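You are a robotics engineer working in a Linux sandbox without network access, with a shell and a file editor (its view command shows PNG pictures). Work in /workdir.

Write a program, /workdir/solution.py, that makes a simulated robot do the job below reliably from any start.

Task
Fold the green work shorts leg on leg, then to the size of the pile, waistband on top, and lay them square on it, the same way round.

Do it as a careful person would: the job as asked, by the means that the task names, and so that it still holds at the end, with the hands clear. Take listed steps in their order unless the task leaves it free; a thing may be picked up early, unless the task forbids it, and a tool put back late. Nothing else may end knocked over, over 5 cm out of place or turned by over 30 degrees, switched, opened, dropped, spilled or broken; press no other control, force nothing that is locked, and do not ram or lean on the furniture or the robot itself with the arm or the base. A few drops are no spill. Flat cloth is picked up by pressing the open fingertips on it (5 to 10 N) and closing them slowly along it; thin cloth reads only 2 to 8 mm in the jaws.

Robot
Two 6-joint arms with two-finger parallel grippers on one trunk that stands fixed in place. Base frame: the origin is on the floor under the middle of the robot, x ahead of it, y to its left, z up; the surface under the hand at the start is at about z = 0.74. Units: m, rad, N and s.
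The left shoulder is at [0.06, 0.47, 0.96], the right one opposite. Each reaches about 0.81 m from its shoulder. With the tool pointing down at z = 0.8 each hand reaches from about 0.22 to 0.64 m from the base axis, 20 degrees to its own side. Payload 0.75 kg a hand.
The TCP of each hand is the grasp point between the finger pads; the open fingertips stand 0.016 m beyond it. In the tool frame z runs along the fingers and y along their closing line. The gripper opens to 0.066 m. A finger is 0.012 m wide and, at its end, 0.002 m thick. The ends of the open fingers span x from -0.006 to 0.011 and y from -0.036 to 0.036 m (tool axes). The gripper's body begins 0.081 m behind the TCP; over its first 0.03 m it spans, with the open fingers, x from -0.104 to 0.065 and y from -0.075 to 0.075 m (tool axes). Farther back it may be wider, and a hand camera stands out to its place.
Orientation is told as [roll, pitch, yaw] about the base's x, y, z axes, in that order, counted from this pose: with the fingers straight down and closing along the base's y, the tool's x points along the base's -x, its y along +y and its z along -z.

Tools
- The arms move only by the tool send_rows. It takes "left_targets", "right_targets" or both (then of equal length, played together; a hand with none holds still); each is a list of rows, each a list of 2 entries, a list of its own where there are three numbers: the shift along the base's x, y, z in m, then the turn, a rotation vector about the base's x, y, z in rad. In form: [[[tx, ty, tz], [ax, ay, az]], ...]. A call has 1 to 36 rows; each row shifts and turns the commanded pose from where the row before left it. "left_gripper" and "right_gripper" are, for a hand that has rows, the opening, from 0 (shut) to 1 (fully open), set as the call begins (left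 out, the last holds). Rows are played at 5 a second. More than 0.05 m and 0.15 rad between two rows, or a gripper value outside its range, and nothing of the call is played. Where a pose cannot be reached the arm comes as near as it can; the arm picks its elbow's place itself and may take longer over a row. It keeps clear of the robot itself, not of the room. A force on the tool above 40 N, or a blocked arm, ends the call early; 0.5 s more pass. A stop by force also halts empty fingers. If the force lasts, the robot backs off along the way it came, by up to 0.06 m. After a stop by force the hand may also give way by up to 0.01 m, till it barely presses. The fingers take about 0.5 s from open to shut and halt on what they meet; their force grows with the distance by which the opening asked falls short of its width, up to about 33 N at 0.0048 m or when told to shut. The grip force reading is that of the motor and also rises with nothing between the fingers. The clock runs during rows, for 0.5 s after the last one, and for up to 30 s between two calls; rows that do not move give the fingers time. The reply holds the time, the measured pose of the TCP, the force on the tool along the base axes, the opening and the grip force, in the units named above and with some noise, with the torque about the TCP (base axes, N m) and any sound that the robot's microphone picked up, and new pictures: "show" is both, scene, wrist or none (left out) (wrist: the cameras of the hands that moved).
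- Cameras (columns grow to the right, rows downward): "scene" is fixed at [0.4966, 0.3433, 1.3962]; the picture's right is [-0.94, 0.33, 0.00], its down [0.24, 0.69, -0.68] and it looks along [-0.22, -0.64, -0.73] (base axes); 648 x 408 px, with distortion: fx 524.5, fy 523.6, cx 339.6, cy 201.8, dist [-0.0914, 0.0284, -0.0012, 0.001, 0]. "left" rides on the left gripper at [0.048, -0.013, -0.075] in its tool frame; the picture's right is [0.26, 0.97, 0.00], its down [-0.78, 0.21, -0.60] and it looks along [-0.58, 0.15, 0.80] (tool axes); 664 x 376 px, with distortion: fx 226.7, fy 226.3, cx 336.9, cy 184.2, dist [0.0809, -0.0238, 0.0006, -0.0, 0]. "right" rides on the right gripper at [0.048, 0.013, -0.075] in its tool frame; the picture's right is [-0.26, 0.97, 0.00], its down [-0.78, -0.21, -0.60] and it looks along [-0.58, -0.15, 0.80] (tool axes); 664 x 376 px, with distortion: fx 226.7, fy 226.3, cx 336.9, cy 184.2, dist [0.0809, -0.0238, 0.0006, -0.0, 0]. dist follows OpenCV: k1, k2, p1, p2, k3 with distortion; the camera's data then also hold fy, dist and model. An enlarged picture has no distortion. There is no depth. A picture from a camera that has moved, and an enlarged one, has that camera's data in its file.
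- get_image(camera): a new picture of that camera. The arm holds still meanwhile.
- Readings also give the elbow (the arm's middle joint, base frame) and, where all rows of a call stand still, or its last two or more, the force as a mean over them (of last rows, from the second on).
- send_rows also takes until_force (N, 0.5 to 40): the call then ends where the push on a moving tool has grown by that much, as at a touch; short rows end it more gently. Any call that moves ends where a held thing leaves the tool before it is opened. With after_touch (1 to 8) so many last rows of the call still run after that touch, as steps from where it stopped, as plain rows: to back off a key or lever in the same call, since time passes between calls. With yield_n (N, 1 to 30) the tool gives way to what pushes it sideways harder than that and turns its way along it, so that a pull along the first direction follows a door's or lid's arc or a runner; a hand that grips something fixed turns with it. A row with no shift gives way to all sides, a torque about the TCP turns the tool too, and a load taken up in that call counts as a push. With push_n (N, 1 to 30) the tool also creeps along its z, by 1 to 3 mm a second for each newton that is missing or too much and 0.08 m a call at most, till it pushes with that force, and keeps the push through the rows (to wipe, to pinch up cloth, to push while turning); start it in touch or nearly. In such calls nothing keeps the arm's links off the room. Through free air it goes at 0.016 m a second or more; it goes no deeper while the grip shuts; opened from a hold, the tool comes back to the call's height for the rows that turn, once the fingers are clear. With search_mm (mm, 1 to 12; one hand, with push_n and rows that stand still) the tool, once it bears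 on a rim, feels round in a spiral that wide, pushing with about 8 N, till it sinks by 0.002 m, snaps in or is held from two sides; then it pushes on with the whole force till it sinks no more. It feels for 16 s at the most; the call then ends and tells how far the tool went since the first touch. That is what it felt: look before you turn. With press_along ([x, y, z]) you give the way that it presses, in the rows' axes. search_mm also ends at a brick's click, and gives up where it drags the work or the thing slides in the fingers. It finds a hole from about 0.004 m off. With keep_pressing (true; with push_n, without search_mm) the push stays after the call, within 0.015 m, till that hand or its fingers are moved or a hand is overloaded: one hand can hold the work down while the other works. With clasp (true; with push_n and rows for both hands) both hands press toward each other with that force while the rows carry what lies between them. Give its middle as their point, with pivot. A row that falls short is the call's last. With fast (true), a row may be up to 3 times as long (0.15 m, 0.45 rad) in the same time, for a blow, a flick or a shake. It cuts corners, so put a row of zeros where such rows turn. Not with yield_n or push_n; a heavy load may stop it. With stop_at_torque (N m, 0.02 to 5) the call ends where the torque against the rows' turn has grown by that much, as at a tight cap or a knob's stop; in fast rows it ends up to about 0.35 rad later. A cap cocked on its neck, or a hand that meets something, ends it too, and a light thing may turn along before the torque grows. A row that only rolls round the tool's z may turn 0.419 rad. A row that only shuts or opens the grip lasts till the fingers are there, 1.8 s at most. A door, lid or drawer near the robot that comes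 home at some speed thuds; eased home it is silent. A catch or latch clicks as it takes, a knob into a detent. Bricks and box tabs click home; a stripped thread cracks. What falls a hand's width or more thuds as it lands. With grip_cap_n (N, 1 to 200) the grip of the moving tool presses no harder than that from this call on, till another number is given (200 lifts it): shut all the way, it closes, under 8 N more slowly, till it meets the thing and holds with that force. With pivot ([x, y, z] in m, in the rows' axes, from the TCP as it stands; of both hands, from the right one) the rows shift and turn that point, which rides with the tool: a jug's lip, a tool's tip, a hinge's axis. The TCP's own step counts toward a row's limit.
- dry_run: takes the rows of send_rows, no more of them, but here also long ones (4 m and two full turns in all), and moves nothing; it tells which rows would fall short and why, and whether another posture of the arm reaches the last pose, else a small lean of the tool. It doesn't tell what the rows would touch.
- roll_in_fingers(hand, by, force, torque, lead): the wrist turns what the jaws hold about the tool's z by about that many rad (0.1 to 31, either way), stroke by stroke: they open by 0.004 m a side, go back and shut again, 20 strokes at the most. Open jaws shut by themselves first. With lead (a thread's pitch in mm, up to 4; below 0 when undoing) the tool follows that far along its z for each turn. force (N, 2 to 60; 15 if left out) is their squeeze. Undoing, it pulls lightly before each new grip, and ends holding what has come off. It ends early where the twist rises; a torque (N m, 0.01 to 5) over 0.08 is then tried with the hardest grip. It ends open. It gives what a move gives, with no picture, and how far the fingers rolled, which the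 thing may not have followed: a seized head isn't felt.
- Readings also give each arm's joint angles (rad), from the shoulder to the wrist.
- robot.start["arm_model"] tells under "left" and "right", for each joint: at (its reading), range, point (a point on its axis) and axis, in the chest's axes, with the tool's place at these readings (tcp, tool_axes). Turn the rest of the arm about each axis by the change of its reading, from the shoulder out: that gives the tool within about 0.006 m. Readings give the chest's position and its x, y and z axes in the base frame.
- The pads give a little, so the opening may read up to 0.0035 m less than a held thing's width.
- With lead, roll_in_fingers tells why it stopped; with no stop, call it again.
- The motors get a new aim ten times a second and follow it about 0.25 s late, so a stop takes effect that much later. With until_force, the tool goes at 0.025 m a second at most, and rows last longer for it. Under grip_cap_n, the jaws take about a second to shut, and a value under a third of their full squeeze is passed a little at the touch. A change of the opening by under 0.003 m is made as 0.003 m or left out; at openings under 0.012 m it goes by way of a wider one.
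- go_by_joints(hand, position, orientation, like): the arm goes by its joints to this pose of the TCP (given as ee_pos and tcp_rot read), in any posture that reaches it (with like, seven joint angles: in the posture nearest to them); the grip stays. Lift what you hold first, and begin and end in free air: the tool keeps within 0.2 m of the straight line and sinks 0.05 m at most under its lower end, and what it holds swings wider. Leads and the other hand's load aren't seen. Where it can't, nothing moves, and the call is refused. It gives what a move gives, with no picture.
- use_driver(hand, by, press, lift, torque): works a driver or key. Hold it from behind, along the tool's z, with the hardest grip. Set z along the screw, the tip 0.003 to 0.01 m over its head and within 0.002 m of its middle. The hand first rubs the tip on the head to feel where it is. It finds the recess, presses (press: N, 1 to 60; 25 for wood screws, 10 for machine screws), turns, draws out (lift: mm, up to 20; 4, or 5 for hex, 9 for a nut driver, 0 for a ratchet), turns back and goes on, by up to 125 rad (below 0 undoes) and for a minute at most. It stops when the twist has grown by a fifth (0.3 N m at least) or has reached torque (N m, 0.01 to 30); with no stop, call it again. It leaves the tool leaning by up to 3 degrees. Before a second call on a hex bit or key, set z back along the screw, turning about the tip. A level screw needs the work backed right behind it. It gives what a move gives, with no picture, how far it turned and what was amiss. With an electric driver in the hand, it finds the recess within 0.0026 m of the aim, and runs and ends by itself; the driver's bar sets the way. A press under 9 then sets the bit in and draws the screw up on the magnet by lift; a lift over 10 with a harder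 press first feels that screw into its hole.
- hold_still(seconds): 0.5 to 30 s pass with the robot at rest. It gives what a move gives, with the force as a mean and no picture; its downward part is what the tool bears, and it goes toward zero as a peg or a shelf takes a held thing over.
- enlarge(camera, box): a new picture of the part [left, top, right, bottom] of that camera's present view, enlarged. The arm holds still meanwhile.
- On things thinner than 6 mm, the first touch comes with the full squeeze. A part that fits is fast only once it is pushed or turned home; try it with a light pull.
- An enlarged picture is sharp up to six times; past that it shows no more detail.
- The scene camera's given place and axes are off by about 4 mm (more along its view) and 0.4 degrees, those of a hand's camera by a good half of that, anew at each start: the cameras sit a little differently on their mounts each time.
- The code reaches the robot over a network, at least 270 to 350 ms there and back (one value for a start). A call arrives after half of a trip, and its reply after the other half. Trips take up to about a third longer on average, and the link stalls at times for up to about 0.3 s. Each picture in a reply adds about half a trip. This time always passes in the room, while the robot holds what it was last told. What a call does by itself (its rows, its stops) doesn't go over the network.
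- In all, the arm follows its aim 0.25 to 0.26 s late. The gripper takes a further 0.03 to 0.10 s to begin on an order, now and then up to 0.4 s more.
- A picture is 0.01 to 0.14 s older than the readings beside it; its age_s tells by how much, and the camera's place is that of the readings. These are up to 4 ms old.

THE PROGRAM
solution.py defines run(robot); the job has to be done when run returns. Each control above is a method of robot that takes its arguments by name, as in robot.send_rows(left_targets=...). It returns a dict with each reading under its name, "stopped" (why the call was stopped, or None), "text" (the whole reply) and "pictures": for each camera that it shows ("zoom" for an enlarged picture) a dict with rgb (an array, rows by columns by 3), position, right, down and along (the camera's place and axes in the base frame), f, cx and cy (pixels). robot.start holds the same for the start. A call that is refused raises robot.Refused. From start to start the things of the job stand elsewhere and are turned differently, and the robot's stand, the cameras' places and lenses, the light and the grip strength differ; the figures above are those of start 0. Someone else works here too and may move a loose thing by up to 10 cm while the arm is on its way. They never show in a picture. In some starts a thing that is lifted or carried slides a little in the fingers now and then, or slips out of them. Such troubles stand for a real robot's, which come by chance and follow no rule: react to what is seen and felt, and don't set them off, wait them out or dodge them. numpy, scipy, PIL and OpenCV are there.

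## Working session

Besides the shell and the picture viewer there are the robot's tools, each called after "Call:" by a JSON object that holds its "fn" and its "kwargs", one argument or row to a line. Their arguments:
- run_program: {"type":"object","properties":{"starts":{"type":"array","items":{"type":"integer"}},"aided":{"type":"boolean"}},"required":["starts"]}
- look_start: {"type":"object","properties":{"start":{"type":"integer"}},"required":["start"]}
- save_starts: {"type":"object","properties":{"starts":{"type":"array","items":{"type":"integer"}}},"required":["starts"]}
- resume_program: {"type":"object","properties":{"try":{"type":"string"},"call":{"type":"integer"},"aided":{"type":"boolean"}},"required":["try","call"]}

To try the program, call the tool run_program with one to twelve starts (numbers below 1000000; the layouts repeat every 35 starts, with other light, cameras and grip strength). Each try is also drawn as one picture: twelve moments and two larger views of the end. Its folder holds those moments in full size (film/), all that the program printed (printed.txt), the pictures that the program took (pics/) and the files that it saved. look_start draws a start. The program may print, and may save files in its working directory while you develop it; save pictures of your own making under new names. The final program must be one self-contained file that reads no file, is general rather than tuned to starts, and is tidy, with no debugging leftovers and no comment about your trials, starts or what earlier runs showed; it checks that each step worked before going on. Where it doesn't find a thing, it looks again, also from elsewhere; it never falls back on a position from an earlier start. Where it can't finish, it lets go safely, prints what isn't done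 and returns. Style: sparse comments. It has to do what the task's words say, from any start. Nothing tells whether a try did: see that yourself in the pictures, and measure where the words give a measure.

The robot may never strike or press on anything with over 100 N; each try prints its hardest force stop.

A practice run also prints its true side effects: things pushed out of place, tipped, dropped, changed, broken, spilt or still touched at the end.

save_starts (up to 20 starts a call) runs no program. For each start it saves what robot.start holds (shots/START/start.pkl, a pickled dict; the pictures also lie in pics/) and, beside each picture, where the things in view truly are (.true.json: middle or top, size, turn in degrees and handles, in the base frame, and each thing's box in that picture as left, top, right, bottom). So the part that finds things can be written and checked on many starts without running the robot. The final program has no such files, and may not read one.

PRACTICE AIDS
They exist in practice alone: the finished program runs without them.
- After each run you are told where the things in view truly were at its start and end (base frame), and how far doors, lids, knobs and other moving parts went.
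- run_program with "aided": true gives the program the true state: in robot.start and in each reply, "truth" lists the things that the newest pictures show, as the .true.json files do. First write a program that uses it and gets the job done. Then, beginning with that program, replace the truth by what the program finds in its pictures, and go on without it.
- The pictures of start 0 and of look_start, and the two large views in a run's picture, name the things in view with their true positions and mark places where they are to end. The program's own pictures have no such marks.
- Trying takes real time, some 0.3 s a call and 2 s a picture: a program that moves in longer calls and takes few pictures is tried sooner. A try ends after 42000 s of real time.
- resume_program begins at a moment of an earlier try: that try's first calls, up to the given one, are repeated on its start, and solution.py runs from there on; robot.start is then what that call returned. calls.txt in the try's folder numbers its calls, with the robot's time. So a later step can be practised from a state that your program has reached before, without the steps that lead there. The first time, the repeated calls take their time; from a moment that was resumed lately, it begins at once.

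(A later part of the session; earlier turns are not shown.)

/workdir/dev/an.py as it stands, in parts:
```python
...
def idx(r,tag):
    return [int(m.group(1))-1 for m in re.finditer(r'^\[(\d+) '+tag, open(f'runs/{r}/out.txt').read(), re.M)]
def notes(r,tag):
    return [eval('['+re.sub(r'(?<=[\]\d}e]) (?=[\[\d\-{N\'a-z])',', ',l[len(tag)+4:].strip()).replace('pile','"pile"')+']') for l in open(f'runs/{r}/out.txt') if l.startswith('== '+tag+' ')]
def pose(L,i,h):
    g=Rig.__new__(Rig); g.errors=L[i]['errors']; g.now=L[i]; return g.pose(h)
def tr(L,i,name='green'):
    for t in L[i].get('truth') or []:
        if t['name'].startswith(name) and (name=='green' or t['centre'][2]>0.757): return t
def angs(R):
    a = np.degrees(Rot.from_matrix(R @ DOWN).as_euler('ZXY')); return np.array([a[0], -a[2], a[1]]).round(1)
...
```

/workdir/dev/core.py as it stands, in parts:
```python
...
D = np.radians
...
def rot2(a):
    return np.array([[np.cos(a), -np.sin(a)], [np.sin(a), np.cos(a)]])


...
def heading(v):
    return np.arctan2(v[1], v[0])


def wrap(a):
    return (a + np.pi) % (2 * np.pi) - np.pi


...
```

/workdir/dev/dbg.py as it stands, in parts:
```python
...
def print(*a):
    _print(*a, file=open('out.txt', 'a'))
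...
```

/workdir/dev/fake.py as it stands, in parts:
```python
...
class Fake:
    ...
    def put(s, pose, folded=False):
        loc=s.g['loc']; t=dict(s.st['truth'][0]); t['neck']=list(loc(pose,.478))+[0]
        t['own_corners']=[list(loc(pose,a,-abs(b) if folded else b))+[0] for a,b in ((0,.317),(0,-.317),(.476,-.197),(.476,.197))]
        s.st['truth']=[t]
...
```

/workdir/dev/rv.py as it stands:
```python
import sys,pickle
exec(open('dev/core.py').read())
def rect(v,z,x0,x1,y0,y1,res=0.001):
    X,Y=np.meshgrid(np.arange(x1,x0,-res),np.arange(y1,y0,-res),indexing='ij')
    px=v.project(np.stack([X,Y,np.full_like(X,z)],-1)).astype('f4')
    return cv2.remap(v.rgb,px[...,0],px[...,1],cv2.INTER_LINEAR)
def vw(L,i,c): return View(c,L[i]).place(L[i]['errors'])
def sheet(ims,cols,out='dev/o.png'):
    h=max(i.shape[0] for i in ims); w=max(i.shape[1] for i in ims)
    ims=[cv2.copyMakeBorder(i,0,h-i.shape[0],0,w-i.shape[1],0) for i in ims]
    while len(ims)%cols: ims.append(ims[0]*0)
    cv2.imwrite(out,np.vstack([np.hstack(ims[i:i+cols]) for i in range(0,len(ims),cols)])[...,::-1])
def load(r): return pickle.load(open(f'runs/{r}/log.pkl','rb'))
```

View /workdir/dev/o.png

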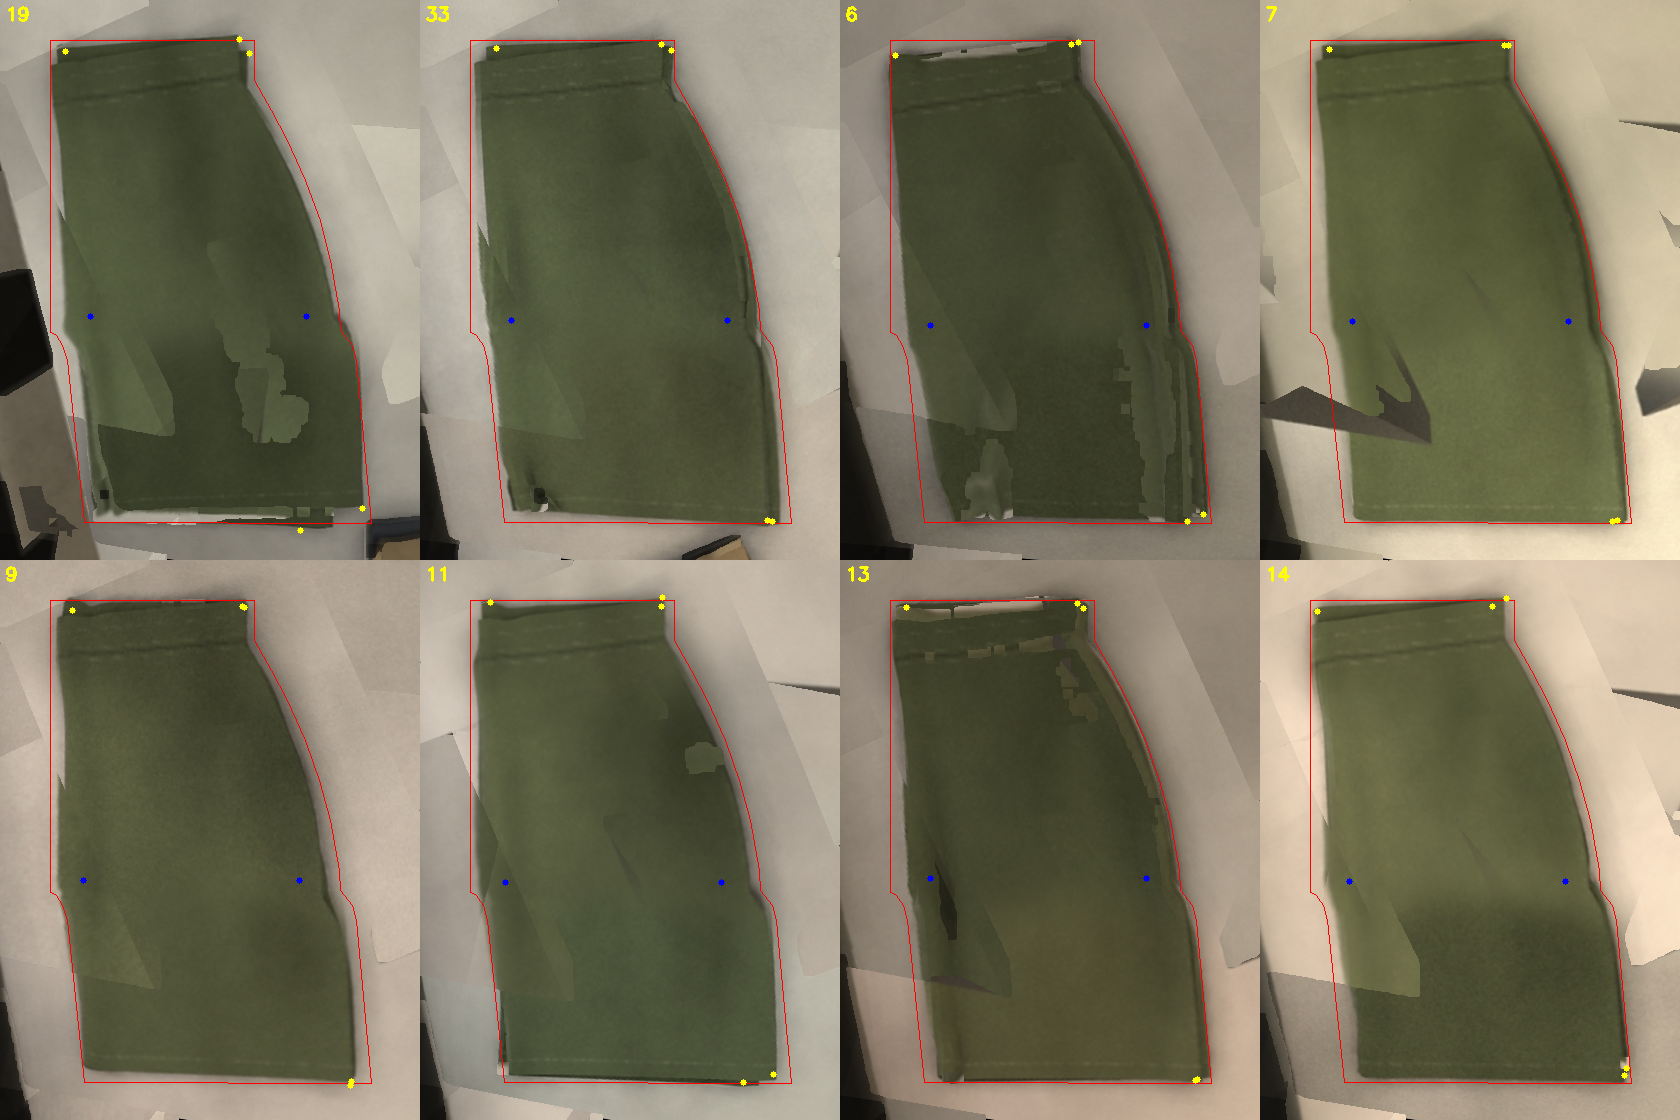

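```bash
cd /workdir && cat > /tmp/e2.py <<'E'
exec(open('dev/an.py').read())
def fit(a,b):
    a,b=np.array(a),np.array(b); ca,cb=a.mean(0),b.mean(0); H=(a-ca).T@(b-cb); t=np.arctan2(H[0,1]-H[1,0],H[0,0]+H[1,1]); return t,cb-rot2(t)@ca
mm=lambda x:np.round(1000*np.array(x)).astype(int).tolist()
for r in sys.argv[1:]:
    r=r.replace('_','_start'); L=load(r); NN=pickle.load(open(f'runs/{r}/notes.pkl','rb')); N={a[0]:(i,a) for i,a in NN}
    i,a=N['halved']; p=np.array(a[1]); t=tr(L,i-1) or tr(L,i-3)
    f=lambda q:((np.array(q)[...,:2]-p[:2])@rot2(p[2]))
    h=f(t['own_corners']+[t['neck']])
    j=idx(r,'play<fold_across')[0]-1; A,B=f(pose(L,j-1,'left')[0]),f(pose(L,j-1,'right')[0]); A2,B2=f(pose(L,j,'left')[0]),f(pose(L,j,'right')[0])
    out=[]
    for k in (N['package'][0]-1,len(L)-1):
        t=tr(L,k); e=np.array(t['own_corners']+[t['neck']])[:,:2]; aa,c=fit(e[[2,3,4,4]],h[[2,3,4,4]]); e2=e@rot2(aa).T+c
        out.append(e2[:2,1]-h[:2,1]); 
        if len(out)==1:
            g=pose(L,j+2,'right')[0]-pose(L,j+2,'left')[0]; bar=np.degrees(wrap(heading(g)+aa+np.pi/2))
    yaw=[np.round(np.degrees(wrap(D(angs(pose(L,j-1,hh)[1])[0])-p[2]+k*np.pi/2))) for hh,k in(('left',-1),('right',1))]
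    ln=a[3]
    print(r,'skew press',mm(B[0]-A[0]),'shut',mm(B2[0]-A2[0]),'yaw',yaw,'bar in laid frame %.1f'%bar,'laid',mm(out[0]),'end',mm(out[1]),'| hem',mm(h[:2,1]),'seen',mm(-0.314-np.array(ln[4][0])+0.08*np.array(ln[4][1])) if ln[4] is not None else None,'w',mm([L[j]['left_width'],L[j]['right_width']]))
E
python3 /tmp/e2.py 017_{19,33,15,6,7,9,11,13,14,18} 016_{17,31,10,0,28,26,19}
```

```text
017_start19 skew press 1 shut 4 yaw [0.0, 4.0] bar in laid frame 2.1 laid [-26, 4] end [-34, 6] | hem [-250, -312] seen -314 w [7, 6]
017_start33 skew press 0 shut 6 yaw [0.0, 2.0] bar in laid frame 1.4 laid [10, 8] end [8, 6] | hem [-302, -297] seen -310 w [8, 8]
017_start15 skew press 3 shut 3 yaw [-0.0, -0.0] bar in laid frame 1.8 laid [9, 7] end [7, 4] | hem [-310, -208] seen -311 w [6, 4]
017_start6 skew press 5 shut 5 yaw [-0.0, 0.0] bar in laid frame -1.4 laid [10, -10] end [6, -8] | hem [-313, -297] seen -312 w [8, 7]
017_start7 skew press 2 shut 4 yaw [-0.0, 2.0] bar in laid frame 0.4 laid [13, 9] end [14, 14] | hem [-302, -307] seen -312 w [10, 7]
017_start9 skew press 4 shut 7 yaw [0.0, 0.0] bar in laid frame 2.9 laid [8, 7] end [6, 10] | hem [-301, -300] seen -302 w [9, 11]
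017_start11 skew press 3 shut 6 yaw [-0.0, 0.0] bar in laid frame 2.8 laid [7, 10] end [2, 8] | hem [-273, -303] seen -307 w [8, 9]
017_start13 skew press 3 shut 5 yaw [-0.0, -0.0] bar in laid frame -1.7 laid [10, 15] end [9, 20] | hem [-307, -305] seen -311 w [8, 7]
017_start14 skew press 2 shut 4 yaw [0.0, 0.0] bar in laid frame 2.7 laid [38, 23] end [37, 27] | hem [-316, -314] seen -312 w [8, 8]
017_start18 skew press 3 shut 6 yaw [0.0, -0.0] bar in laid frame -3.0 laid [9, -3] end [9, 1] | hem [-312, -301] seen -311 w [7, 7]
016_start17 skew press 9 shut 11 yaw [0.0, 4.0] bar in laid frame -1.7 laid [6, 17] end [8, 17] | hem [-297, -311] seen -314 w [8, 7]
016_start31 skew press 7 shut 9 yaw [0.0, 0.0] bar in laid frame 1.8 laid [5, 6] end [3, 11] | hem [-291, -311] seen -312 w [7, 9]
016_start10 skew press 13 shut 17 yaw [2.0, 5.0] bar in laid frame 0.2 laid [20, 20] end [21, 29] | hem [-305, -311] seen -311 w [7, 8]
016_start0 skew press 12 shut 13 yaw [1.0, 3.0] bar in laid frame 0.5 laid [31, 28] end [31, 35] | hem [-290, -313] seen -312 w [9, 7]
016_start28 skew press 14 shut 18 yaw [2.0, 6.0] bar in laid frame 3.8 laid [10, 3] end [16, 14] | hem [-294, -307] seen -311 w [8, 8]
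016_start26 skew press 16 shut 18 yaw [2.0, 7.0] bar in laid frame 2.8 laid [10, 27] end [10, 33] | hem [-276, -313] seen -309 w [8, 7]
016_start19 skew press 14 shut 15 yaw [2.0, 12.0] bar in laid frame 0.9 laid [26, 24] end [32, 32] | hem [-280, -315] seen -313 w [7, 8]
```

```bash
cd /workdir; ls; ls dev; wc -l dev/*.py; cat dev/core.py
```

```text
dev
pics
runs
shots
solution.py
start0
an.py
build.py
cal.py
common.py
core.py
core_old.py
dbg.py
e1.py
e10.py
e2.py
e3.py
e4.py
e5.py
e6.py
e7.py
e8.py
e9.py
fake.py
ik.py
j1.py
j2.py
layouts.pkl
lib0.py
lib1.py
mont.py
o.png
o2.png
queue
rig.py
rv.py
sheet.py
sheet0.png
sheet1.png
sheet2.png
sheet2.py
tr.py
v1.py
vis.py
x1.py
z.py
    33 dev/an.py
     3 dev/build.py
    32 dev/cal.py
    43 dev/common.py
   362 dev/core.py
   295 dev/core_old.py
    46 dev/dbg.py
    28 dev/e1.py
   130 dev/e10.py
    40 dev/e2.py
    33 dev/e3.py
    64 dev/e4.py
   121 dev/e5.py
    17 dev/e6.py
   125 dev/e7.py
    82 dev/e8.py
    54 dev/e9.py
    30 dev/fake.py
    24 dev/ik.py
   255 dev/j1.py
   330 dev/j2.py
   113 dev/lib0.py
   152 dev/lib1.py
     8 dev/mont.py
   150 dev/rig.py
    13 dev/rv.py
    19 dev/sheet.py
     8 dev/sheet2.py
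    14 dev/tr.py
     5 dev/v1.py
    90 dev/vis.py
    44 dev/x1.py
    22 dev/z.py
  2785 total
import numpy as np
import cv2
from scipy.ndimage import median_filter
from scipy.optimize import least_squares
from scipy.spatial import cKDTree
from scipy.spatial.transform import Rotation as Rot

HANDS = ('left', 'right')
SHOULDER = {'left': np.array([0.06, 0.47, 0.96]), 'right': np.array([0.06, -0.47, 0.96])}
UPPER, FORE, HAND, CRANK = 0.3059, 0.300, 0.1997, 0.1974
DOWN = np.diag([-1.0, 1.0, -1.0])
TIP = np.array([0.0025, 0, 0.016])
HULL = np.array([(x, y, z) for x, w, z in [(0.065, 0.035, -0.081), (0.035, 0.075, -0.081), (-0.035, 0.075, -0.081),
                                           (-0.104, 0.03, -0.081), (0.02, 0.055, -0.04), (0.04, 0.05, -0.15)] for y in (w, -w)])
TURNS = np.stack(np.meshgrid(*[np.linspace(-1, 1, 15)] * 2, [0.0]), -1).reshape(-1, 3)
ZT = 0.742
Z = np.array([0, 0, 1.0])
PRESS = [0, 0, -1]
D = np.radians


# ---------------------------------------------------------------- geometry

def u(a):
    return np.array([np.cos(a), np.sin(a)])


def at(xy, z):
    return np.insert(np.asarray(xy, float)[..., :2], 2, z, -1)


def rot2(a):
    return np.array([[np.cos(a), -np.sin(a)], [np.sin(a), np.cos(a)]])


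def turn(v):
    return Rot.from_rotvec(v).as_matrix()


def between(A, B):
    return Rot.from_matrix(B @ A.T).as_rotvec()


def heading(v):
    return np.arctan2(v[1], v[0])


def wrap(a):
    return (a + np.pi) % (2 * np.pi) - np.pi


def ori(yaw=0.0, pitch=0.0, roll=0.0):
    """Tool axes; pitch leans the fingers toward the heading, roll to its left."""
    return Rot.from_euler('ZXY', [yaw, roll, -pitch]).as_matrix() @ DOWN


def posture(hand, tip, R):
    """Wrist distance, azimuth and the slopes of upper arm and forearm."""
    w = tip - R @ TIP - HAND * R[..., 2] - SHOULDER[hand]
    r = np.hypot(w[..., 0], w[..., 1])
    d = np.hypot(r, w[..., 2])
    upper = np.arctan2(r, w[..., 2]) - np.arccos(np.minimum(1.0, (UPPER**2 + d * d - FORE**2) / (2 * UPPER * d)))
    fore = np.arctan2(r - UPPER * np.sin(upper), w[..., 2] - UPPER * np.cos(upper))
    return d, np.arctan2(w[..., 1], w[..., 0]), upper, fore


def strain(hand, tip, R, sink=0.0):
    """How far a pose exceeds the arm's range or meets the table or the robot's plate."""
    d, az, upper, fore = posture(hand, tip - sink * Z, R)
    ca, sa, cb, sb = np.cos(az), np.sin(az), np.cos(fore), np.sin(fore)
    B = np.moveaxis(np.array([[sb * ca, sb * sa, cb], [-sa, ca, 0 * ca], [cb * ca, cb * sa, -sb]]), (0, 1), (-2, -1)) @ R
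    q5 = np.arctan2(B[..., 1, 2], B[..., 2, 2])
    q6 = np.arccos(np.clip(B[..., 0, 2], -1, 1))
    ax = B[..., 1, :] * np.cos(q5)[..., None] - B[..., 2, :] * np.sin(q5)[..., None]
    q7 = np.arctan2(-ax[..., 0], ax[..., 1])
    hull = tip + (HULL - TIP) @ np.swapaxes(R, -1, -2)
    return np.maximum([d - 0.588, 0.1 * (upper - CRANK - 1.17), 0.1 * (abs(q5) - 1.3), 0.1 * (0.45 - q6), 0.1 * (q6 - 2.1),
                       0.1 * (abs(q7) - 2.8), ZT + 0.015 - hull[..., 2].min(-1),
                       np.minimum(0.183 - hull[..., 0], 0.845 - hull[..., 2]).max(-1)], 0)


def hinges(hand, tip, R, point):
    """Turn and shift at a point of the hand per unit of each joint's and the base's error."""
    _, az, upper, fore = posture(hand, tip, R)
    side = at(u(az + np.pi / 2), 0)
    along = at(np.sin(fore) * u(az), np.cos(fore))
    bend = np.cross(along, R[:, 2])
    A = np.array([Z, side, side, along, bend / np.linalg.norm(bend), R[:, 2]])
    S = SHOULDER[hand]
    P = np.array([S, S, S + UPPER * at(np.sin(upper) * u(az), np.cos(upper))] + [tip - R @ TIP] * 3)
    return np.block([[A.T, np.zeros((3, 3))], [np.cross(A, point - P).T, np.eye(3)]])


def tool(reading, hand):
    R = Rot.from_euler('xyz', reading[hand + '_tcp_rot']).as_matrix() @ DOWN
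    return reading[hand + '_ee_pos'] + R @ TIP, R


# ---------------------------------------------------------------- pictures

class View:
    """A picture with its camera; `place` applies the calibration."""

    def __init__(self, camera, reading):
        pic = reading['pictures'][camera]
        self.camera, self.rgb = camera, pic['rgb']
        self.K = np.array([[pic['f'], 0, pic['cx']], [0, pic.get('fy', pic['f']), pic['cy']], [0, 0, 1]])
        self.dist = np.array(pic.get('dist', np.zeros(5)), float)
        self.o = self.o0 = np.array(pic['position'], float)
        self.A = self.A0 = np.array([pic['right'], pic['down'], pic['along']], float).T
        self.J = np.zeros((6, len(SPREAD)))
        if camera == 'scene':
            self.J[:, 30:] = np.eye(6)
        else:
            k = 15 * HANDS.index(camera)
            self.J[:, k:k + 9] = hinges(camera, *tool(reading, camera), self.o0)
            self.J[:, k + 9:k + 15] = np.kron(np.eye(2), self.A0)

    def place(self, errors):
        e = self.J @ errors
        self.o, self.A = self.o0 + e[3:], turn(e[:3]) @ self.A0
        return self

    def local(self, px):
        n = cv2.undistortPoints(np.asarray(px, float).reshape(-1, 1, 2), self.K, self.dist).reshape(-1, 2)
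        return np.c_[n, np.ones(len(n))]

    def hit(self, local, z):
        d = local @ self.A.T
        return self.o[:2] + d[:, :2] * ((z - self.o[2]) / np.minimum(d[:, 2], -1e-3))[:, None]

    def project(self, P):
        c = (np.asarray(P, float) - self.o) @ self.A
        depth = np.maximum(c[..., 2], 0.01)
        x, y = c[..., 0] / depth, c[..., 1] / depth
        k1, k2, p1, p2, _ = self.dist
        r2 = x * x + y * y
        s = 1 + k1 * r2 + k2 * r2 * r2
        px = np.stack([x * s + 2 * p1 * x * y + p2 * (r2 + 2 * x * x), y * s + p1 * (r2 + 2 * y * y) + 2 * p2 * x * y], -1)
        px = px * self.K.diagonal()[:2] + self.K[:2, 2]
        px[(c[..., 2] < 0.01) | (r2 > 3.2)] = -99
        return px

    def inside(self, px, margin=0):
        h, w = self.rgb.shape[:2]
        return (px[..., 0] >= margin) & (px[..., 1] >= margin) & (px[..., 0] < w - 1 - margin) & (px[..., 1] < h - 1 - margin)

    def sample(self, image, px):
        h, w = image.shape[:2]
        return image[np.clip(np.rint(px[..., 1]).astype(int), 0, h - 1), np.clip(np.rint(px[..., 0]).astype(int), 0, w - 1)]

    def white(self):
        """The colour cast, from the brightest part of the table."""
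        P = np.stack(np.meshgrid(np.arange(0.22, 0.78, 0.006), np.arange(-0.72, 0.5, 0.006), [ZT]), -1).reshape(-1, 3)
        px = self.project(P)
        c = self.sample(cv2.blur(self.rgb, (3, 3)), px[self.inside(px)]).astype(float)
        c = c[c.max(1) < 253] if (c.max(1) < 253).mean() > 0.5 else c
        w = np.log(np.median(c[c.min(1) >= np.percentile(c.min(1), 92)], 0) + 2)
        return w - w[1]

    def segment(self, white):
        L = np.log(cv2.GaussianBlur(self.rgb.astype('f4'), (0, 0), 1.0) + 2) - white.astype('f4')
        self.light, g, y = L[..., 1], L[..., 1] - L[..., 0], L[..., 1] - L[..., 2]
        self.green = clean((g > 0.035) & (y > 0.13) & (g + 0.6 * y > 0.15) & (g < 0.3) & (self.light > 3.2))
        self.tan = clean((g < 0.01) & (y - g > 0.17) & (y > 0.09) & (self.light > 3.9))
        self.rim = self.outline(self.green, np.exp(self.light), 5)
        self.tan_rim = self.outline(self.tan, np.exp(L[..., 2]) - np.exp(L[..., 0]), 12)
        return self

    def outline(self, mask, field, reach):
        """Rays through the mask's edge, where the field rises most and a lighter ground is within reach, and a pixel farther out."""
        pts, normals = [np.zeros((0, 2))], [np.zeros((0, 2))]
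        k = np.arange(-5, reach + 0.1, 0.5)
        for c in cv2.findContours(mask, cv2.RETR_LIST, cv2.CHAIN_APPROX_NONE)[0]:
            c = c[:, 0].astype(float)
            if len(c) < 50:
                continue
            t = np.roll(c, -3, 0) - np.roll(c, 3, 0)
            n = np.c_[-t[:, 1], t[:, 0]] / np.maximum(np.linalg.norm(t, axis=1), 1e-6)[:, None]
            q = (c[:, None] + k[None, :, None] * n[:, None]).astype('f4')
            light, rise = (cv2.remap(f, q[..., 0], q[..., 1], cv2.INTER_LINEAR, borderMode=cv2.BORDER_REPLICATE) for f in (self.light, field))
            ok = self.inside(c, 6) & (light[:, -3:].mean(1) > light[:, :3].mean(1) + 1 / reach)
            slope = np.maximum(np.diff(rise[:, :21], axis=1), 0)**2 + 1e-9
            pts.append((c + ((slope * (k[1:21] - 0.25)).sum(1) / slope.sum(1))[:, None] * n)[ok][::3])
            normals.append(n[ok][::3])
        pts, normals = np.vstack(pts), np.vstack(normals)
        if len(pts) < 10:
            return np.zeros((0, 3)), np.zeros((0, 3))
        return self.local(pts), self.local(pts + normals)

    def edges(self, rim, low, high):
        """Edge points of a slab between two levels, their outward normals and the size of a pixel there."""
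        g = self.hit(rim[0], low)
        n = self.hit(rim[1], low) - g
        size = np.linalg.norm(n, axis=1) + 1e-9
        far = ((g - self.o[:2]) * n).sum(1) > 0
        return np.where(far[:, None], self.hit(rim[0], high), g), n / size[:, None], size


def clean(mask, k=5):
    disc = cv2.getStructuringElement(cv2.MORPH_ELLIPSE, (k, k))
    return cv2.morphologyEx(cv2.morphologyEx(mask.astype('u1'), cv2.MORPH_OPEN, disc), cv2.MORPH_CLOSE, np.ones((3, 3), 'u1'))


class Shape:
    def __init__(self, polygon):
        self.polygon = np.asarray(polygon, float)
        sign = np.sign(cv2.contourArea(self.polygon.astype('f4'), True))
        P, N = [], []
        for a, b in zip(self.polygon, np.roll(self.polygon, -1, 0)):
            length = np.linalg.norm(b - a)
            k = int(length / 0.002) + 1
            P.append(a + (b - a) * ((np.arange(k) + 0.5) / k)[:, None])
            N.append(np.tile(sign * np.array([b[1] - a[1], a[0] - b[0]]) / length, (k, 1)))
        self.P, self.N = np.vstack(P), np.vstack(N)
        self.tree = cKDTree(np.c_[self.P, 0.02 * self.N])

    def match(self, pose, g, n):
        """Nearest like-facing outline points: their distance, the offset along their normals, the normals."""
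        R = rot2(pose[2])
        p = (g - pose[:2]) @ R
        gap, i = self.tree.query(np.c_[p, 0.02 * n @ R])
        return gap, ((p - self.P[i]) * self.N[i]).sum(1), self.N[i] @ R.T


def loc(pose, s, l=0.0):
    return pose[:2] + np.stack(np.broadcast_arrays(s, l), -1) @ rot2(pose[2]).T


# Half of the shorts' outline, from the hem line toward the waist and from the centre seam outward.
HALF = np.array([(0.188, 0), (0.185, 0.006), (0.175, 0.0125), (0.16, 0.017), (-0.002, 0.034), (-0.003, 0.321), (0.16, 0.306),
                 (0.175, 0.302), (0.19, 0.29), (0.21, 0.289), (0.26, 0.28), (0.3, 0.2695), (0.34, 0.255), (0.38, 0.237),
                 (0.41, 0.221), (0.44, 0.204), (0.48, 0.204), (0.48, 0)])
FLAT = Shape(np.vstack([HALF, HALF[-2:0:-1] * [1, -1]]))
SEAT = Shape(np.vstack([HALF[8:], HALF[-2:7:-1] * [1, -1]]))
SIDE = {'left': 1, 'right': -1}
LEG = {h: Shape(HALF[:9] * [1, k]) for h, k in SIDE.items()}
HALVED = Shape(HALF * [1, -1])
# Folded shorts, from their middle toward the waistband and toward the centre seam.
FOLDED = Shape([(-0.136, 0.157), (0.134, 0.157), (0.134, -0.036), (0.095, -0.037), (0.06, -0.06), (0.06, -0.133), (0.047, -0.147),
                (-0.1, -0.135), (-0.136, -0.127)])

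# Likely errors: per arm six joints, the base and the camera's mount; then the scene camera.
MOUNT = [0.004] * 3 + [0.002] * 3
SPREAD = np.array(([0.005, 0.006, 0.008, 0.048, 0.025, 0.05] + [0.004] * 3 + MOUNT) * 2 + [0.007] * 3 + [0.004] * 3)


def calibrate(looks, poses, errors, scales=(0.03, 0.02, 0.012, 0.008, 0.005, 0.003, 0.002, 0.002, 0.002)):
    """Fits the arms' and cameras' errors and the flat shorts' pose at each look to all their outlines."""
    m, poses = len(SPREAD), np.array(poses, float)
    size = m + poses.size
    for scale in scales:
        H, b = np.zeros((size, size)), np.zeros(size)
        H[:m, :m], b[:m] = np.diag(SPREAD**-2), -errors / SPREAD**2
        H[m:, m:] = np.eye(poses.size) * 100
        for i, views in enumerate(looks):
            own = slice(m + 3 * i, m + 3 * i + 3)
            for view in views:
                g, n, pixel = view.place(errors).edges(view.rim, ZT - 0.001, ZT - 0.001)
                gap, r, N = FLAT.match(poses[i], g, n)
                sigma = np.hypot(0.7 * pixel, 0.001)
                w = (gap < 0.02 + 3 * scale) * (pixel < 0.01) / (5 * sigma)**2 / (1 + (r / np.maximum(scale, sigma))**2)
                ray = np.c_[g - view.o[:2], np.full(len(g), ZT - view.o[2])]
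                lift = np.c_[N, -(N * ray[:, :2]).sum(1) / ray[:, 2]]
                arm = g - poses[i, :2]
                G = np.zeros((len(g), size))
                G[:, :m] = np.c_[np.cross(ray, lift), lift] @ view.J
                G[:, own] = np.c_[-N, N[:, 0] * arm[:, 1] - N[:, 1] * arm[:, 0]]
                H += G.T @ (w[:, None] * G)
                b -= G.T @ (w * r)
            if i:
                G = np.zeros((3, size))
                G[:, own], G[:, own.start - 3:own.start] = np.eye(3), -np.eye(3)
                r = poses[i] - poses[i - 1]
                w = np.array([1, 1, 0.1]) / 0.0005**2 / (1 + (np.linalg.norm(r * [1, 1, 0.3]) / (0.5 * scale))**4)
                H += G.T @ (w[:, None] * G)
                b -= G.T @ (w * r)
        step = np.linalg.solve(H, b)
        errors, poses = errors + step[:m], poses + step[m:].reshape(-1, 3)
    return errors, poses


def gather(views, low, high, part='rim'):
    """The sharp edge points of several views, with normals and weights."""
    g, n, pixel = (np.concatenate(x) for x in zip(*[v.edges(getattr(v, part), low, high) for v in views]))
    keep = pixel < 0.008
    return g[keep], n[keep], np.hypot(pixel[keep], 0.002)**-2


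def refine(shape, edges, pose, scales=(0.02, 0.012, 0.008, 0.005, 0.004, 0.003)):
    g, n, weight = edges
    for scale in scales:
        gap, r, N = shape.match(pose, g, n)
        w = (gap < 0.015 + 2 * scale) * weight / (1 + (r / scale)**2)
        arm = g - pose[:2]
        G = np.c_[N, N[:, 1] * arm[:, 0] - N[:, 0] * arm[:, 1]]
        pose = pose + np.linalg.solve(G.T @ (w[:, None] * G) + np.diag([3e5, 3e5, 1e4]), G.T @ (w * r))
    return pose


def support(shape, edges, pose, tolerance=0.008):
    """The share of the shape's outline that edges were seen on, and the share of the edges near it that lie on it."""
    g, n, _ = edges
    gap, r, _ = shape.match(pose, g, n)
    on = (gap < 0.025) & (abs(r) < tolerance)
    if not on.any():
        return 0.0, 0.0
    seen = cKDTree((g[on] - pose[:2]) @ rot2(pose[2])).query(shape.P)[0] < tolerance + 0.006
    return seen.mean(), on.sum() / (gap < 0.08).sum()


def locate(shape, edges, guess, span=(0.15, 0.15, 0.3)):
    """The pose within a span of the guess at which the shape suits the edges best."""
    near = np.linalg.norm(edges[0] - guess[:2], axis=1) < np.linalg.norm(shape.P, axis=1).max() + 1.5 * max(span[:2])
    g, n = (x[near][::max(1, near.sum() // 200)] for x in edges[:2])
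    best = []
    for da in np.linspace(-span[2], span[2], 1 + 2 * int(np.ceil(span[2] / 0.08))):
        R = rot2(guess[2] + da)
        i, j = np.nonzero(n @ R @ shape.N[::3].T > 0.93)
        votes = g[i] - shape.P[::3][j] @ R.T - guess[:2]
        bins = [np.arange(-s - 0.03, s + 0.031, 0.01) for s in span[:2]]
        count = cv2.GaussianBlur(np.histogram2d(*votes.T, bins)[0], (0, 0), 1.0)
        a, b = np.unravel_index(count.argmax(), count.shape)
        best.append((count[a, b], bins[0][a] + 0.005, bins[1][b] + 0.005, da))
    poses = [refine(shape, edges, guess + np.array(b[1:])) for b in sorted(best)[-3:]]
    return max(poses, key=lambda pose: support(shape, edges, pose)[0])


def border(edges, point, facing, length, depth=0.04):
    """How far out a straight border lies at the point, and how it is turned; None if too little of it shows."""
    g, n, weight = edges
    p = (g - point) @ rot2(facing)
    keep = (n @ u(facing) > 0.9) & (abs(p[:, 0]) < depth) & (abs(p[:, 1]) < length / 2)
    if keep.sum() < 8 or np.ptp(p[keep, 1]) < 0.3 * length:
        return None
    G, out, line = np.c_[np.ones(keep.sum()), -p[keep, 1]], p[keep, 0], np.array([np.median(p[keep, 0]), 0])
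    for scale in (0.015, 0.008, 0.004, 0.003):
        w = weight[keep] / (1 + ((out - G @ line) / scale)**2)
        line = np.linalg.solve(G.T @ (w[:, None] * G), G.T @ (w * out))
    return line


def seam(view, pose, length):
    """The thin line that runs ahead from near the pose: its pose there, and its contrast."""
    s, l = np.arange(0, length, 0.001), np.arange(-0.06, 0.0601, 0.0005)
    px = view.project(at(loc(pose, s[:, None], l), ZT + 0.002)).astype('f4')
    light = cv2.remap(view.light, px[..., 0], px[..., 1], cv2.INTER_LINEAR, borderMode=cv2.BORDER_REPLICATE)
    ridge = light - median_filter(light, (1, 49), mode='nearest')
    ridge = cv2.GaussianBlur(np.minimum(np.maximum(-ridge, ridge - 0.15).clip(0), 0.3), (0, 0), 2) * view.inside(px)
    slopes = np.arange(-0.5, 0.501, 0.02)
    columns = np.clip(np.arange(len(l)) + np.rint(2000 * slopes[:, None, None] * s[:, None]).astype(int), 0, len(l) - 1)
    score = np.sqrt(ridge[np.arange(len(s))[:, None], columns]).mean(1)**2 * (abs(l) < 0.04)
    i, j = np.unravel_index(score.argmax(), score.shape)
    weight = np.maximum(score[i] - 0.5 * score[i, j], 0) * (abs(l - l[j]) < 0.012)
    return np.r_[loc(pose, 0, weight @ l / weight.sum()), pose[2] + np.arctan(slopes[i])], score[i, j]


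def hem_edge(view, line, side):
    """Where the cloth begins beside the line."""
    s = np.arange(-0.06, 0.015, 0.001)
    px = view.project(at(loc(line, s, side * np.arange(0.02, 0.041, 0.002)[:, None]), ZT + 0.001))
    return np.median(np.where(view.sample(view.green, px) * view.inside(px), s, s[-1]).min(1))
```

```bash
cd /workdir; cat dev/rig.py; cat dev/dbg.py; cat dev/v1.py; cat dev/build.py
```

```text
# ---------------------------------------------------------------- motion

class Rig:
    """The two arms, driven in calibrated coordinates. A pose is (fingertips' middle, tool axes)."""

    def __init__(self, robot):
        self.robot, self.now = robot, robot.start
        self.errors = np.zeros(len(SPREAD))
        self.aim = {h: tool(self.now, h) for h in HANDS}
        self.whites = {c: View(c, self.now).white() for c in self.now['pictures']}

    def shifted(self, hand, tip, R, sign):
        """From a pose as read to the true one (sign 1), or back (sign -1)."""
        k = 15 * HANDS.index(hand)
        p, C = tip, R
        for _ in range(1 if sign > 0 else 3):
            e = sign * hinges(hand, p, C, p) @ self.errors[k:k + 9]
            p, C = tip + e[3:], turn(e[:3]) @ R
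        return p, C

    def pose(self, hand):
        return self.shifted(hand, *tool(self.now, hand), 1)

    def goal(self, hand):
        return self.shifted(hand, *self.aim[hand], 1)

    def width(self, hand):
        return self.now[hand + '_width']

    def holds(self, hand):
        return 0.001 < self.width(hand) < 0.03

    def strain(self, hand, tip, R, sink=0.0):
        return strain(hand, *self.shifted(hand, tip, R, -1), sink).sum()

    def lean(self, hand, tip, R, sink=0.0, cost=(1, 1, 1)):
        """The pose with the least lean from R that the arm can take."""
        p, C = self.shifted(hand, tip, R, -1)
        best = np.zeros(3)
        if strain(hand, p, C, sink).any():
            for span in (1.0, 0.25, 0.06, 0.015):
                v = best + span * TURNS
                best = v[np.argmin(((v * cost)**2).sum(1) + 300 * strain(hand, p, C @ turn(v), sink).sum(0))]
        return tip, R @ turn(best)

    def view(self, camera):
        reading = self.now if camera in self.now['pictures'] else self.robot.get_image(camera=camera)
        return View(camera, {**self.now, 'pictures': reading['pictures']}).place(self.errors).segment(self.whites[camera])

    def views(self):
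        return [self.view(camera) for camera in self.whites]

    def send(self, **call):
        self.now = self.robot.send_rows(**call)
        return not (self.now['stopped'] or 'out of reach' in self.now['text'])

    def move(self, paths, step=0.048, grip=None, hold=0, show='none', **options):
        """Plays each hand's list of poses, in step with each other. False if the call ended early."""
        paths = {h: [self.aim[h]] + [self.shifted(h, *q, -1) for q in (p if isinstance(p, list) else [p])] for h, p in paths.items()}
        legs = max(map(len, paths.values()))
        paths = {h: p + p[-1:] * (legs - len(p)) for h, p in paths.items()}
        spins = {h: np.array([between(a[1], b[1]) for a, b in zip(p, p[1:])]) for h, p in paths.items()}
        length = np.zeros(legs - 1)
        for h, p in paths.items():
            spin = np.linalg.norm(spins[h], axis=1)
            length = np.maximum(length, (np.linalg.norm(np.diff([q[0] for q in p], axis=0), axis=1) + 0.02 * spin) / step)
            length = np.maximum(length, spin / 0.145)
        marks = np.r_[0, np.cumsum(length + 1e-6)]
        count = int(np.ceil(marks[-1]))
        place = np.interp(np.linspace(0, marks[-1], count + 1), marks, np.arange(legs))
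        leg = np.minimum(place.astype(int), legs - 2)
        rows = {}
        for h, p in paths.items():
            Rs = [turn(spins[h][i] * k) @ p[i][1] for i, k in zip(leg, place - leg)]
            tcps = [p[i][0] + k * (p[i + 1][0] - p[i][0]) - R @ TIP for i, k, R in zip(leg, place - leg, Rs)]
            rows[h] = [[(tcps[i + 1] - tcps[i]).tolist(), between(Rs[i], Rs[i + 1]).tolist()] for i in range(count)]
            rows[h] += [[[0, 0, 0], [0, 0, 0]]] * hold
        for i in range(0, count + hold, 36):
            call = {h + '_targets': r[i:i + 36] for h, r in rows.items()}
            if grip is not None:
                call.update({h + '_gripper': grip[h] if isinstance(grip, dict) else grip for h in rows})
            if not self.send(show=show if i + 36 >= count + hold else 'none', **call, **options):
                self.settle(paths)
                return False
        self.aim.update({h: p[-1] for h, p in paths.items()})
        if 'push_n' in options:
            for h in paths:
                self.aim[h] = at(self.aim[h][0], tool(self.now, h)[0][2] - 0.008), self.aim[h][1]
        return True

    def settle(self, hands):
        """Counts the next move from where the hands are, so that it makes up for their lag."""
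        self.aim.update({h: tool(self.now, h) for h in hands})

    def stay(self, hands, **options):
        return self.move({h: self.goal(h) for h in hands}, **options)

    def rise(self, hands, dz, **options):
        return self.move({h: self.lean(h, self.goal(h)[0] + dz * Z, self.goal(h)[1]) for h in hands}, **options)

    def route(self, hand, tip, R):
        """A way to the pose on which the wrist turns within its range."""
        start = self.goal(hand)
        yaws = [heading(C[:2, 1] @ rot2(np.pi / 2)) for C in (start[1], R)]
        arms = [heading(p - SHOULDER[hand]) for p in (start[0], tip)]
        swing = wrap(yaws[1] - arms[1]) - wrap(yaws[0] - arms[0]) + arms[1] - arms[0]
        ks = np.linspace(0, 1, 2 + int(abs(swing) / 0.9))[1:-1]
        return [self.lean(hand, start[0] + k * (tip - start[0]), ori(yaws[0] + k * swing)) for k in ks] + [self.lean(hand, tip, R)]

    def look(self, **stands):
        """Pictures from the given (place, height, yaw, pitch) of each open hand."""
        paths = {h: self.route(h, at(xy, z), ori(yaw, pitch)) for h, (xy, z, yaw, pitch) in stands.items()}
        self.move(paths, grip=1, hold=1, show='both')
        return self.views()

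    def hover(self, spots, opening, height=0.03, **options):
        paths = {h: self.route(h, p + (height + 0.04) * Z, R) + [(p + height * Z, R)] for h, (p, R) in spots.items()}
        return self.move(paths, grip=opening, **options)

    def press(self, spots, force):
        self.settle(spots)
        aims = {h: (p + at(-0.004 * u(heading(p - SHOULDER[h])), 0.004), R) for h, (p, R) in spots.items()}
        return self.move(aims, step=0.015, hold=3, push_n=force, press_along=PRESS)

    def stroke(self, paths, step):
        """Slides the cloth under the shut fingertips."""
        first = {h: p[0] for h, p in paths.items()}
        self.hover(first, 0)
        self.press(first, 2)
        self.move({h: [(at(p, self.goal(h)[0][2]), R) for p, R in path[1:]] for h, path in paths.items()}, step=step, push_n=2, press_along=PRESS)
        self.rise(paths, 0.08)

    def spot(self, hand, xy, yaw, pitch=0.0, stiffness=1.5):
        """The pose on the cloth nearest to the given yaw and pitch that keeps both fingertips level."""
        tip = at(xy, ZT + 0.001)
        p, C = self.shifted(hand, tip, ori(yaw, pitch), -1)
        a, b = (x.ravel() for x in np.meshgrid(D(np.arange(-30, 31, 2)), D(np.arange(-50, 51, 2))))
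        Rs = Rot.from_euler('ZY', np.c_[yaw + a, -pitch - b]).as_matrix() @ DOWN
        cost = (stiffness * a)**2 + b**2 + 300 * strain(hand, p, C @ ori(yaw, pitch).T @ Rs, 0.022).sum(0)
        return tip, Rs[cost.argmin()]

    def pinch(self, spots, force):
        self.press(spots, force)
        for _ in range(2):
            off = {h: np.arcsin(R[2, 1]) - np.arcsin(self.pose(h)[1][2, 1]) for h, (_, R) in spots.items()}
            if max(map(abs, off.values())) > D(0.45):
                self.move({h: (self.goal(h)[0], self.goal(h)[1] @ turn([-1.2 * off[h], 0, 0])) for h in spots}, hold=1, push_n=force, press_along=PRESS)
        self.stay(spots, grip=0, show='wrist')


import time, pickle, sys
np.set_printoptions(precision=4, suppress=True, linewidth=220)
_print = print
def print(*a):
    _print(*a, file=open('out.txt', 'a'))
def angs(R):
    a = np.degrees(Rot.from_matrix(R @ DOWN).as_euler('ZXY'))
    return np.array([a[0], -a[2], a[1]]).round(1)
LOG = []; T0 = time.time()
_send, _move = Rig.send, Rig.move
def send(s, **c):
    ok = _send(s, **c); LOG.append(dict(s.now, errors=s.errors.copy())); return ok
def move(s, paths, **k):
    want = {h: (p[-1] if isinstance(p, list) else p) for h, p in paths.items()}
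    ok = _move(s, paths, **k); L = s.now
    f = sys._getframe(1); tag = f.f_code.co_name + '<' + f.f_back.f_code.co_name
    extra = [l for l in L['text'].split('\n') if l and not l.startswith(('left_', 'right_', 't:', 'chest', 'left joints allow', 'right joints allow', 'pictures'))]
    print(f"[{len(LOG)} {tag}] t={L['t']} wall={time.time()-T0:.0f} {L['stopped'] or ''} {extra or ''}")
    for h in paths:
        p, R = s.pose(h)
        print('   ', h[0], p.round(3), angs(R), 'err', (1000*(p - want[h][0])).round(0), np.degrees(between(want[h][1], R) @ R).round(1), 'F', L[h + '_ft_force'], 'Tx', round(L[h + '_wrist_torque'] @ R[:, 0], 2), 'w', L[h + '_width'])
    t = truth(s)
    if t and L['pictures']: print('    T', np.array(t['own_corners']).round(3).tolist(), 'neck', t['neck'], 'top', t['top_z'], 'open', t['lies_open'])
    return ok
Rig.send, Rig.move = send, move
def truth(s, name='green'):
    for t in s.now.get('truth') or []:
        if t['name'].startswith(name) and (name == 'green' or t['centre'][2] > 0.757): return t
def save():
    pickle.dump(LOG, open('log.pkl', 'wb'))
def variant(robot, table):
    p = robot.start['pictures']['scene']['position']
    return min(table, key=lambda k: np.linalg.norm(np.array(CAMS[k]) - p))
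def note(*a):
    def f(x):
        if isinstance(x, dict): return {k: f(v) for k, v in x.items()}
        if isinstance(x, (list, tuple)): return [f(v) for v in x]
        if isinstance(x, np.ndarray): return x.round(4).tolist()
        if isinstance(x, (float, np.floating)): return round(float(x), 4)
        return x
    print('==', *[f(x) for x in a]); NOTES.append((len(LOG), f(a)))
NOTES = []
def save():
    pickle.dump(LOG, open('log.pkl', 'wb')); pickle.dump(NOTES, open('notes.pkl', 'wb'))
def pick_variant(robot):
    T = {19: {}, 33: {}, 5: {}, 15: dict(miss=-0.018), 0: dict(miss=0.022), 6: {}, 7: {}, 9: {}, 11: {}, 13: {}, 14: {}, 18: {}}
    k = variant(robot, T)
    V = dict(dict(off=-0.013, length=0.277, miss=0, high=0.84, gain=0.75), **T[k]); print(k, V)
    return V
import sys, pickle, glob, os
cams={int(os.path.basename(d)):[round(float(x),4) for x in pickle.load(open(d+'/start.pkl','rb'))['pictures']['scene']['position']] for d in glob.glob('shots/*')}
open('solution.py','w').write(''.join(open(f).read()+'\n' for f in sys.argv[1:])+'\nCAMS = '+repr(cams)+'\n')
```

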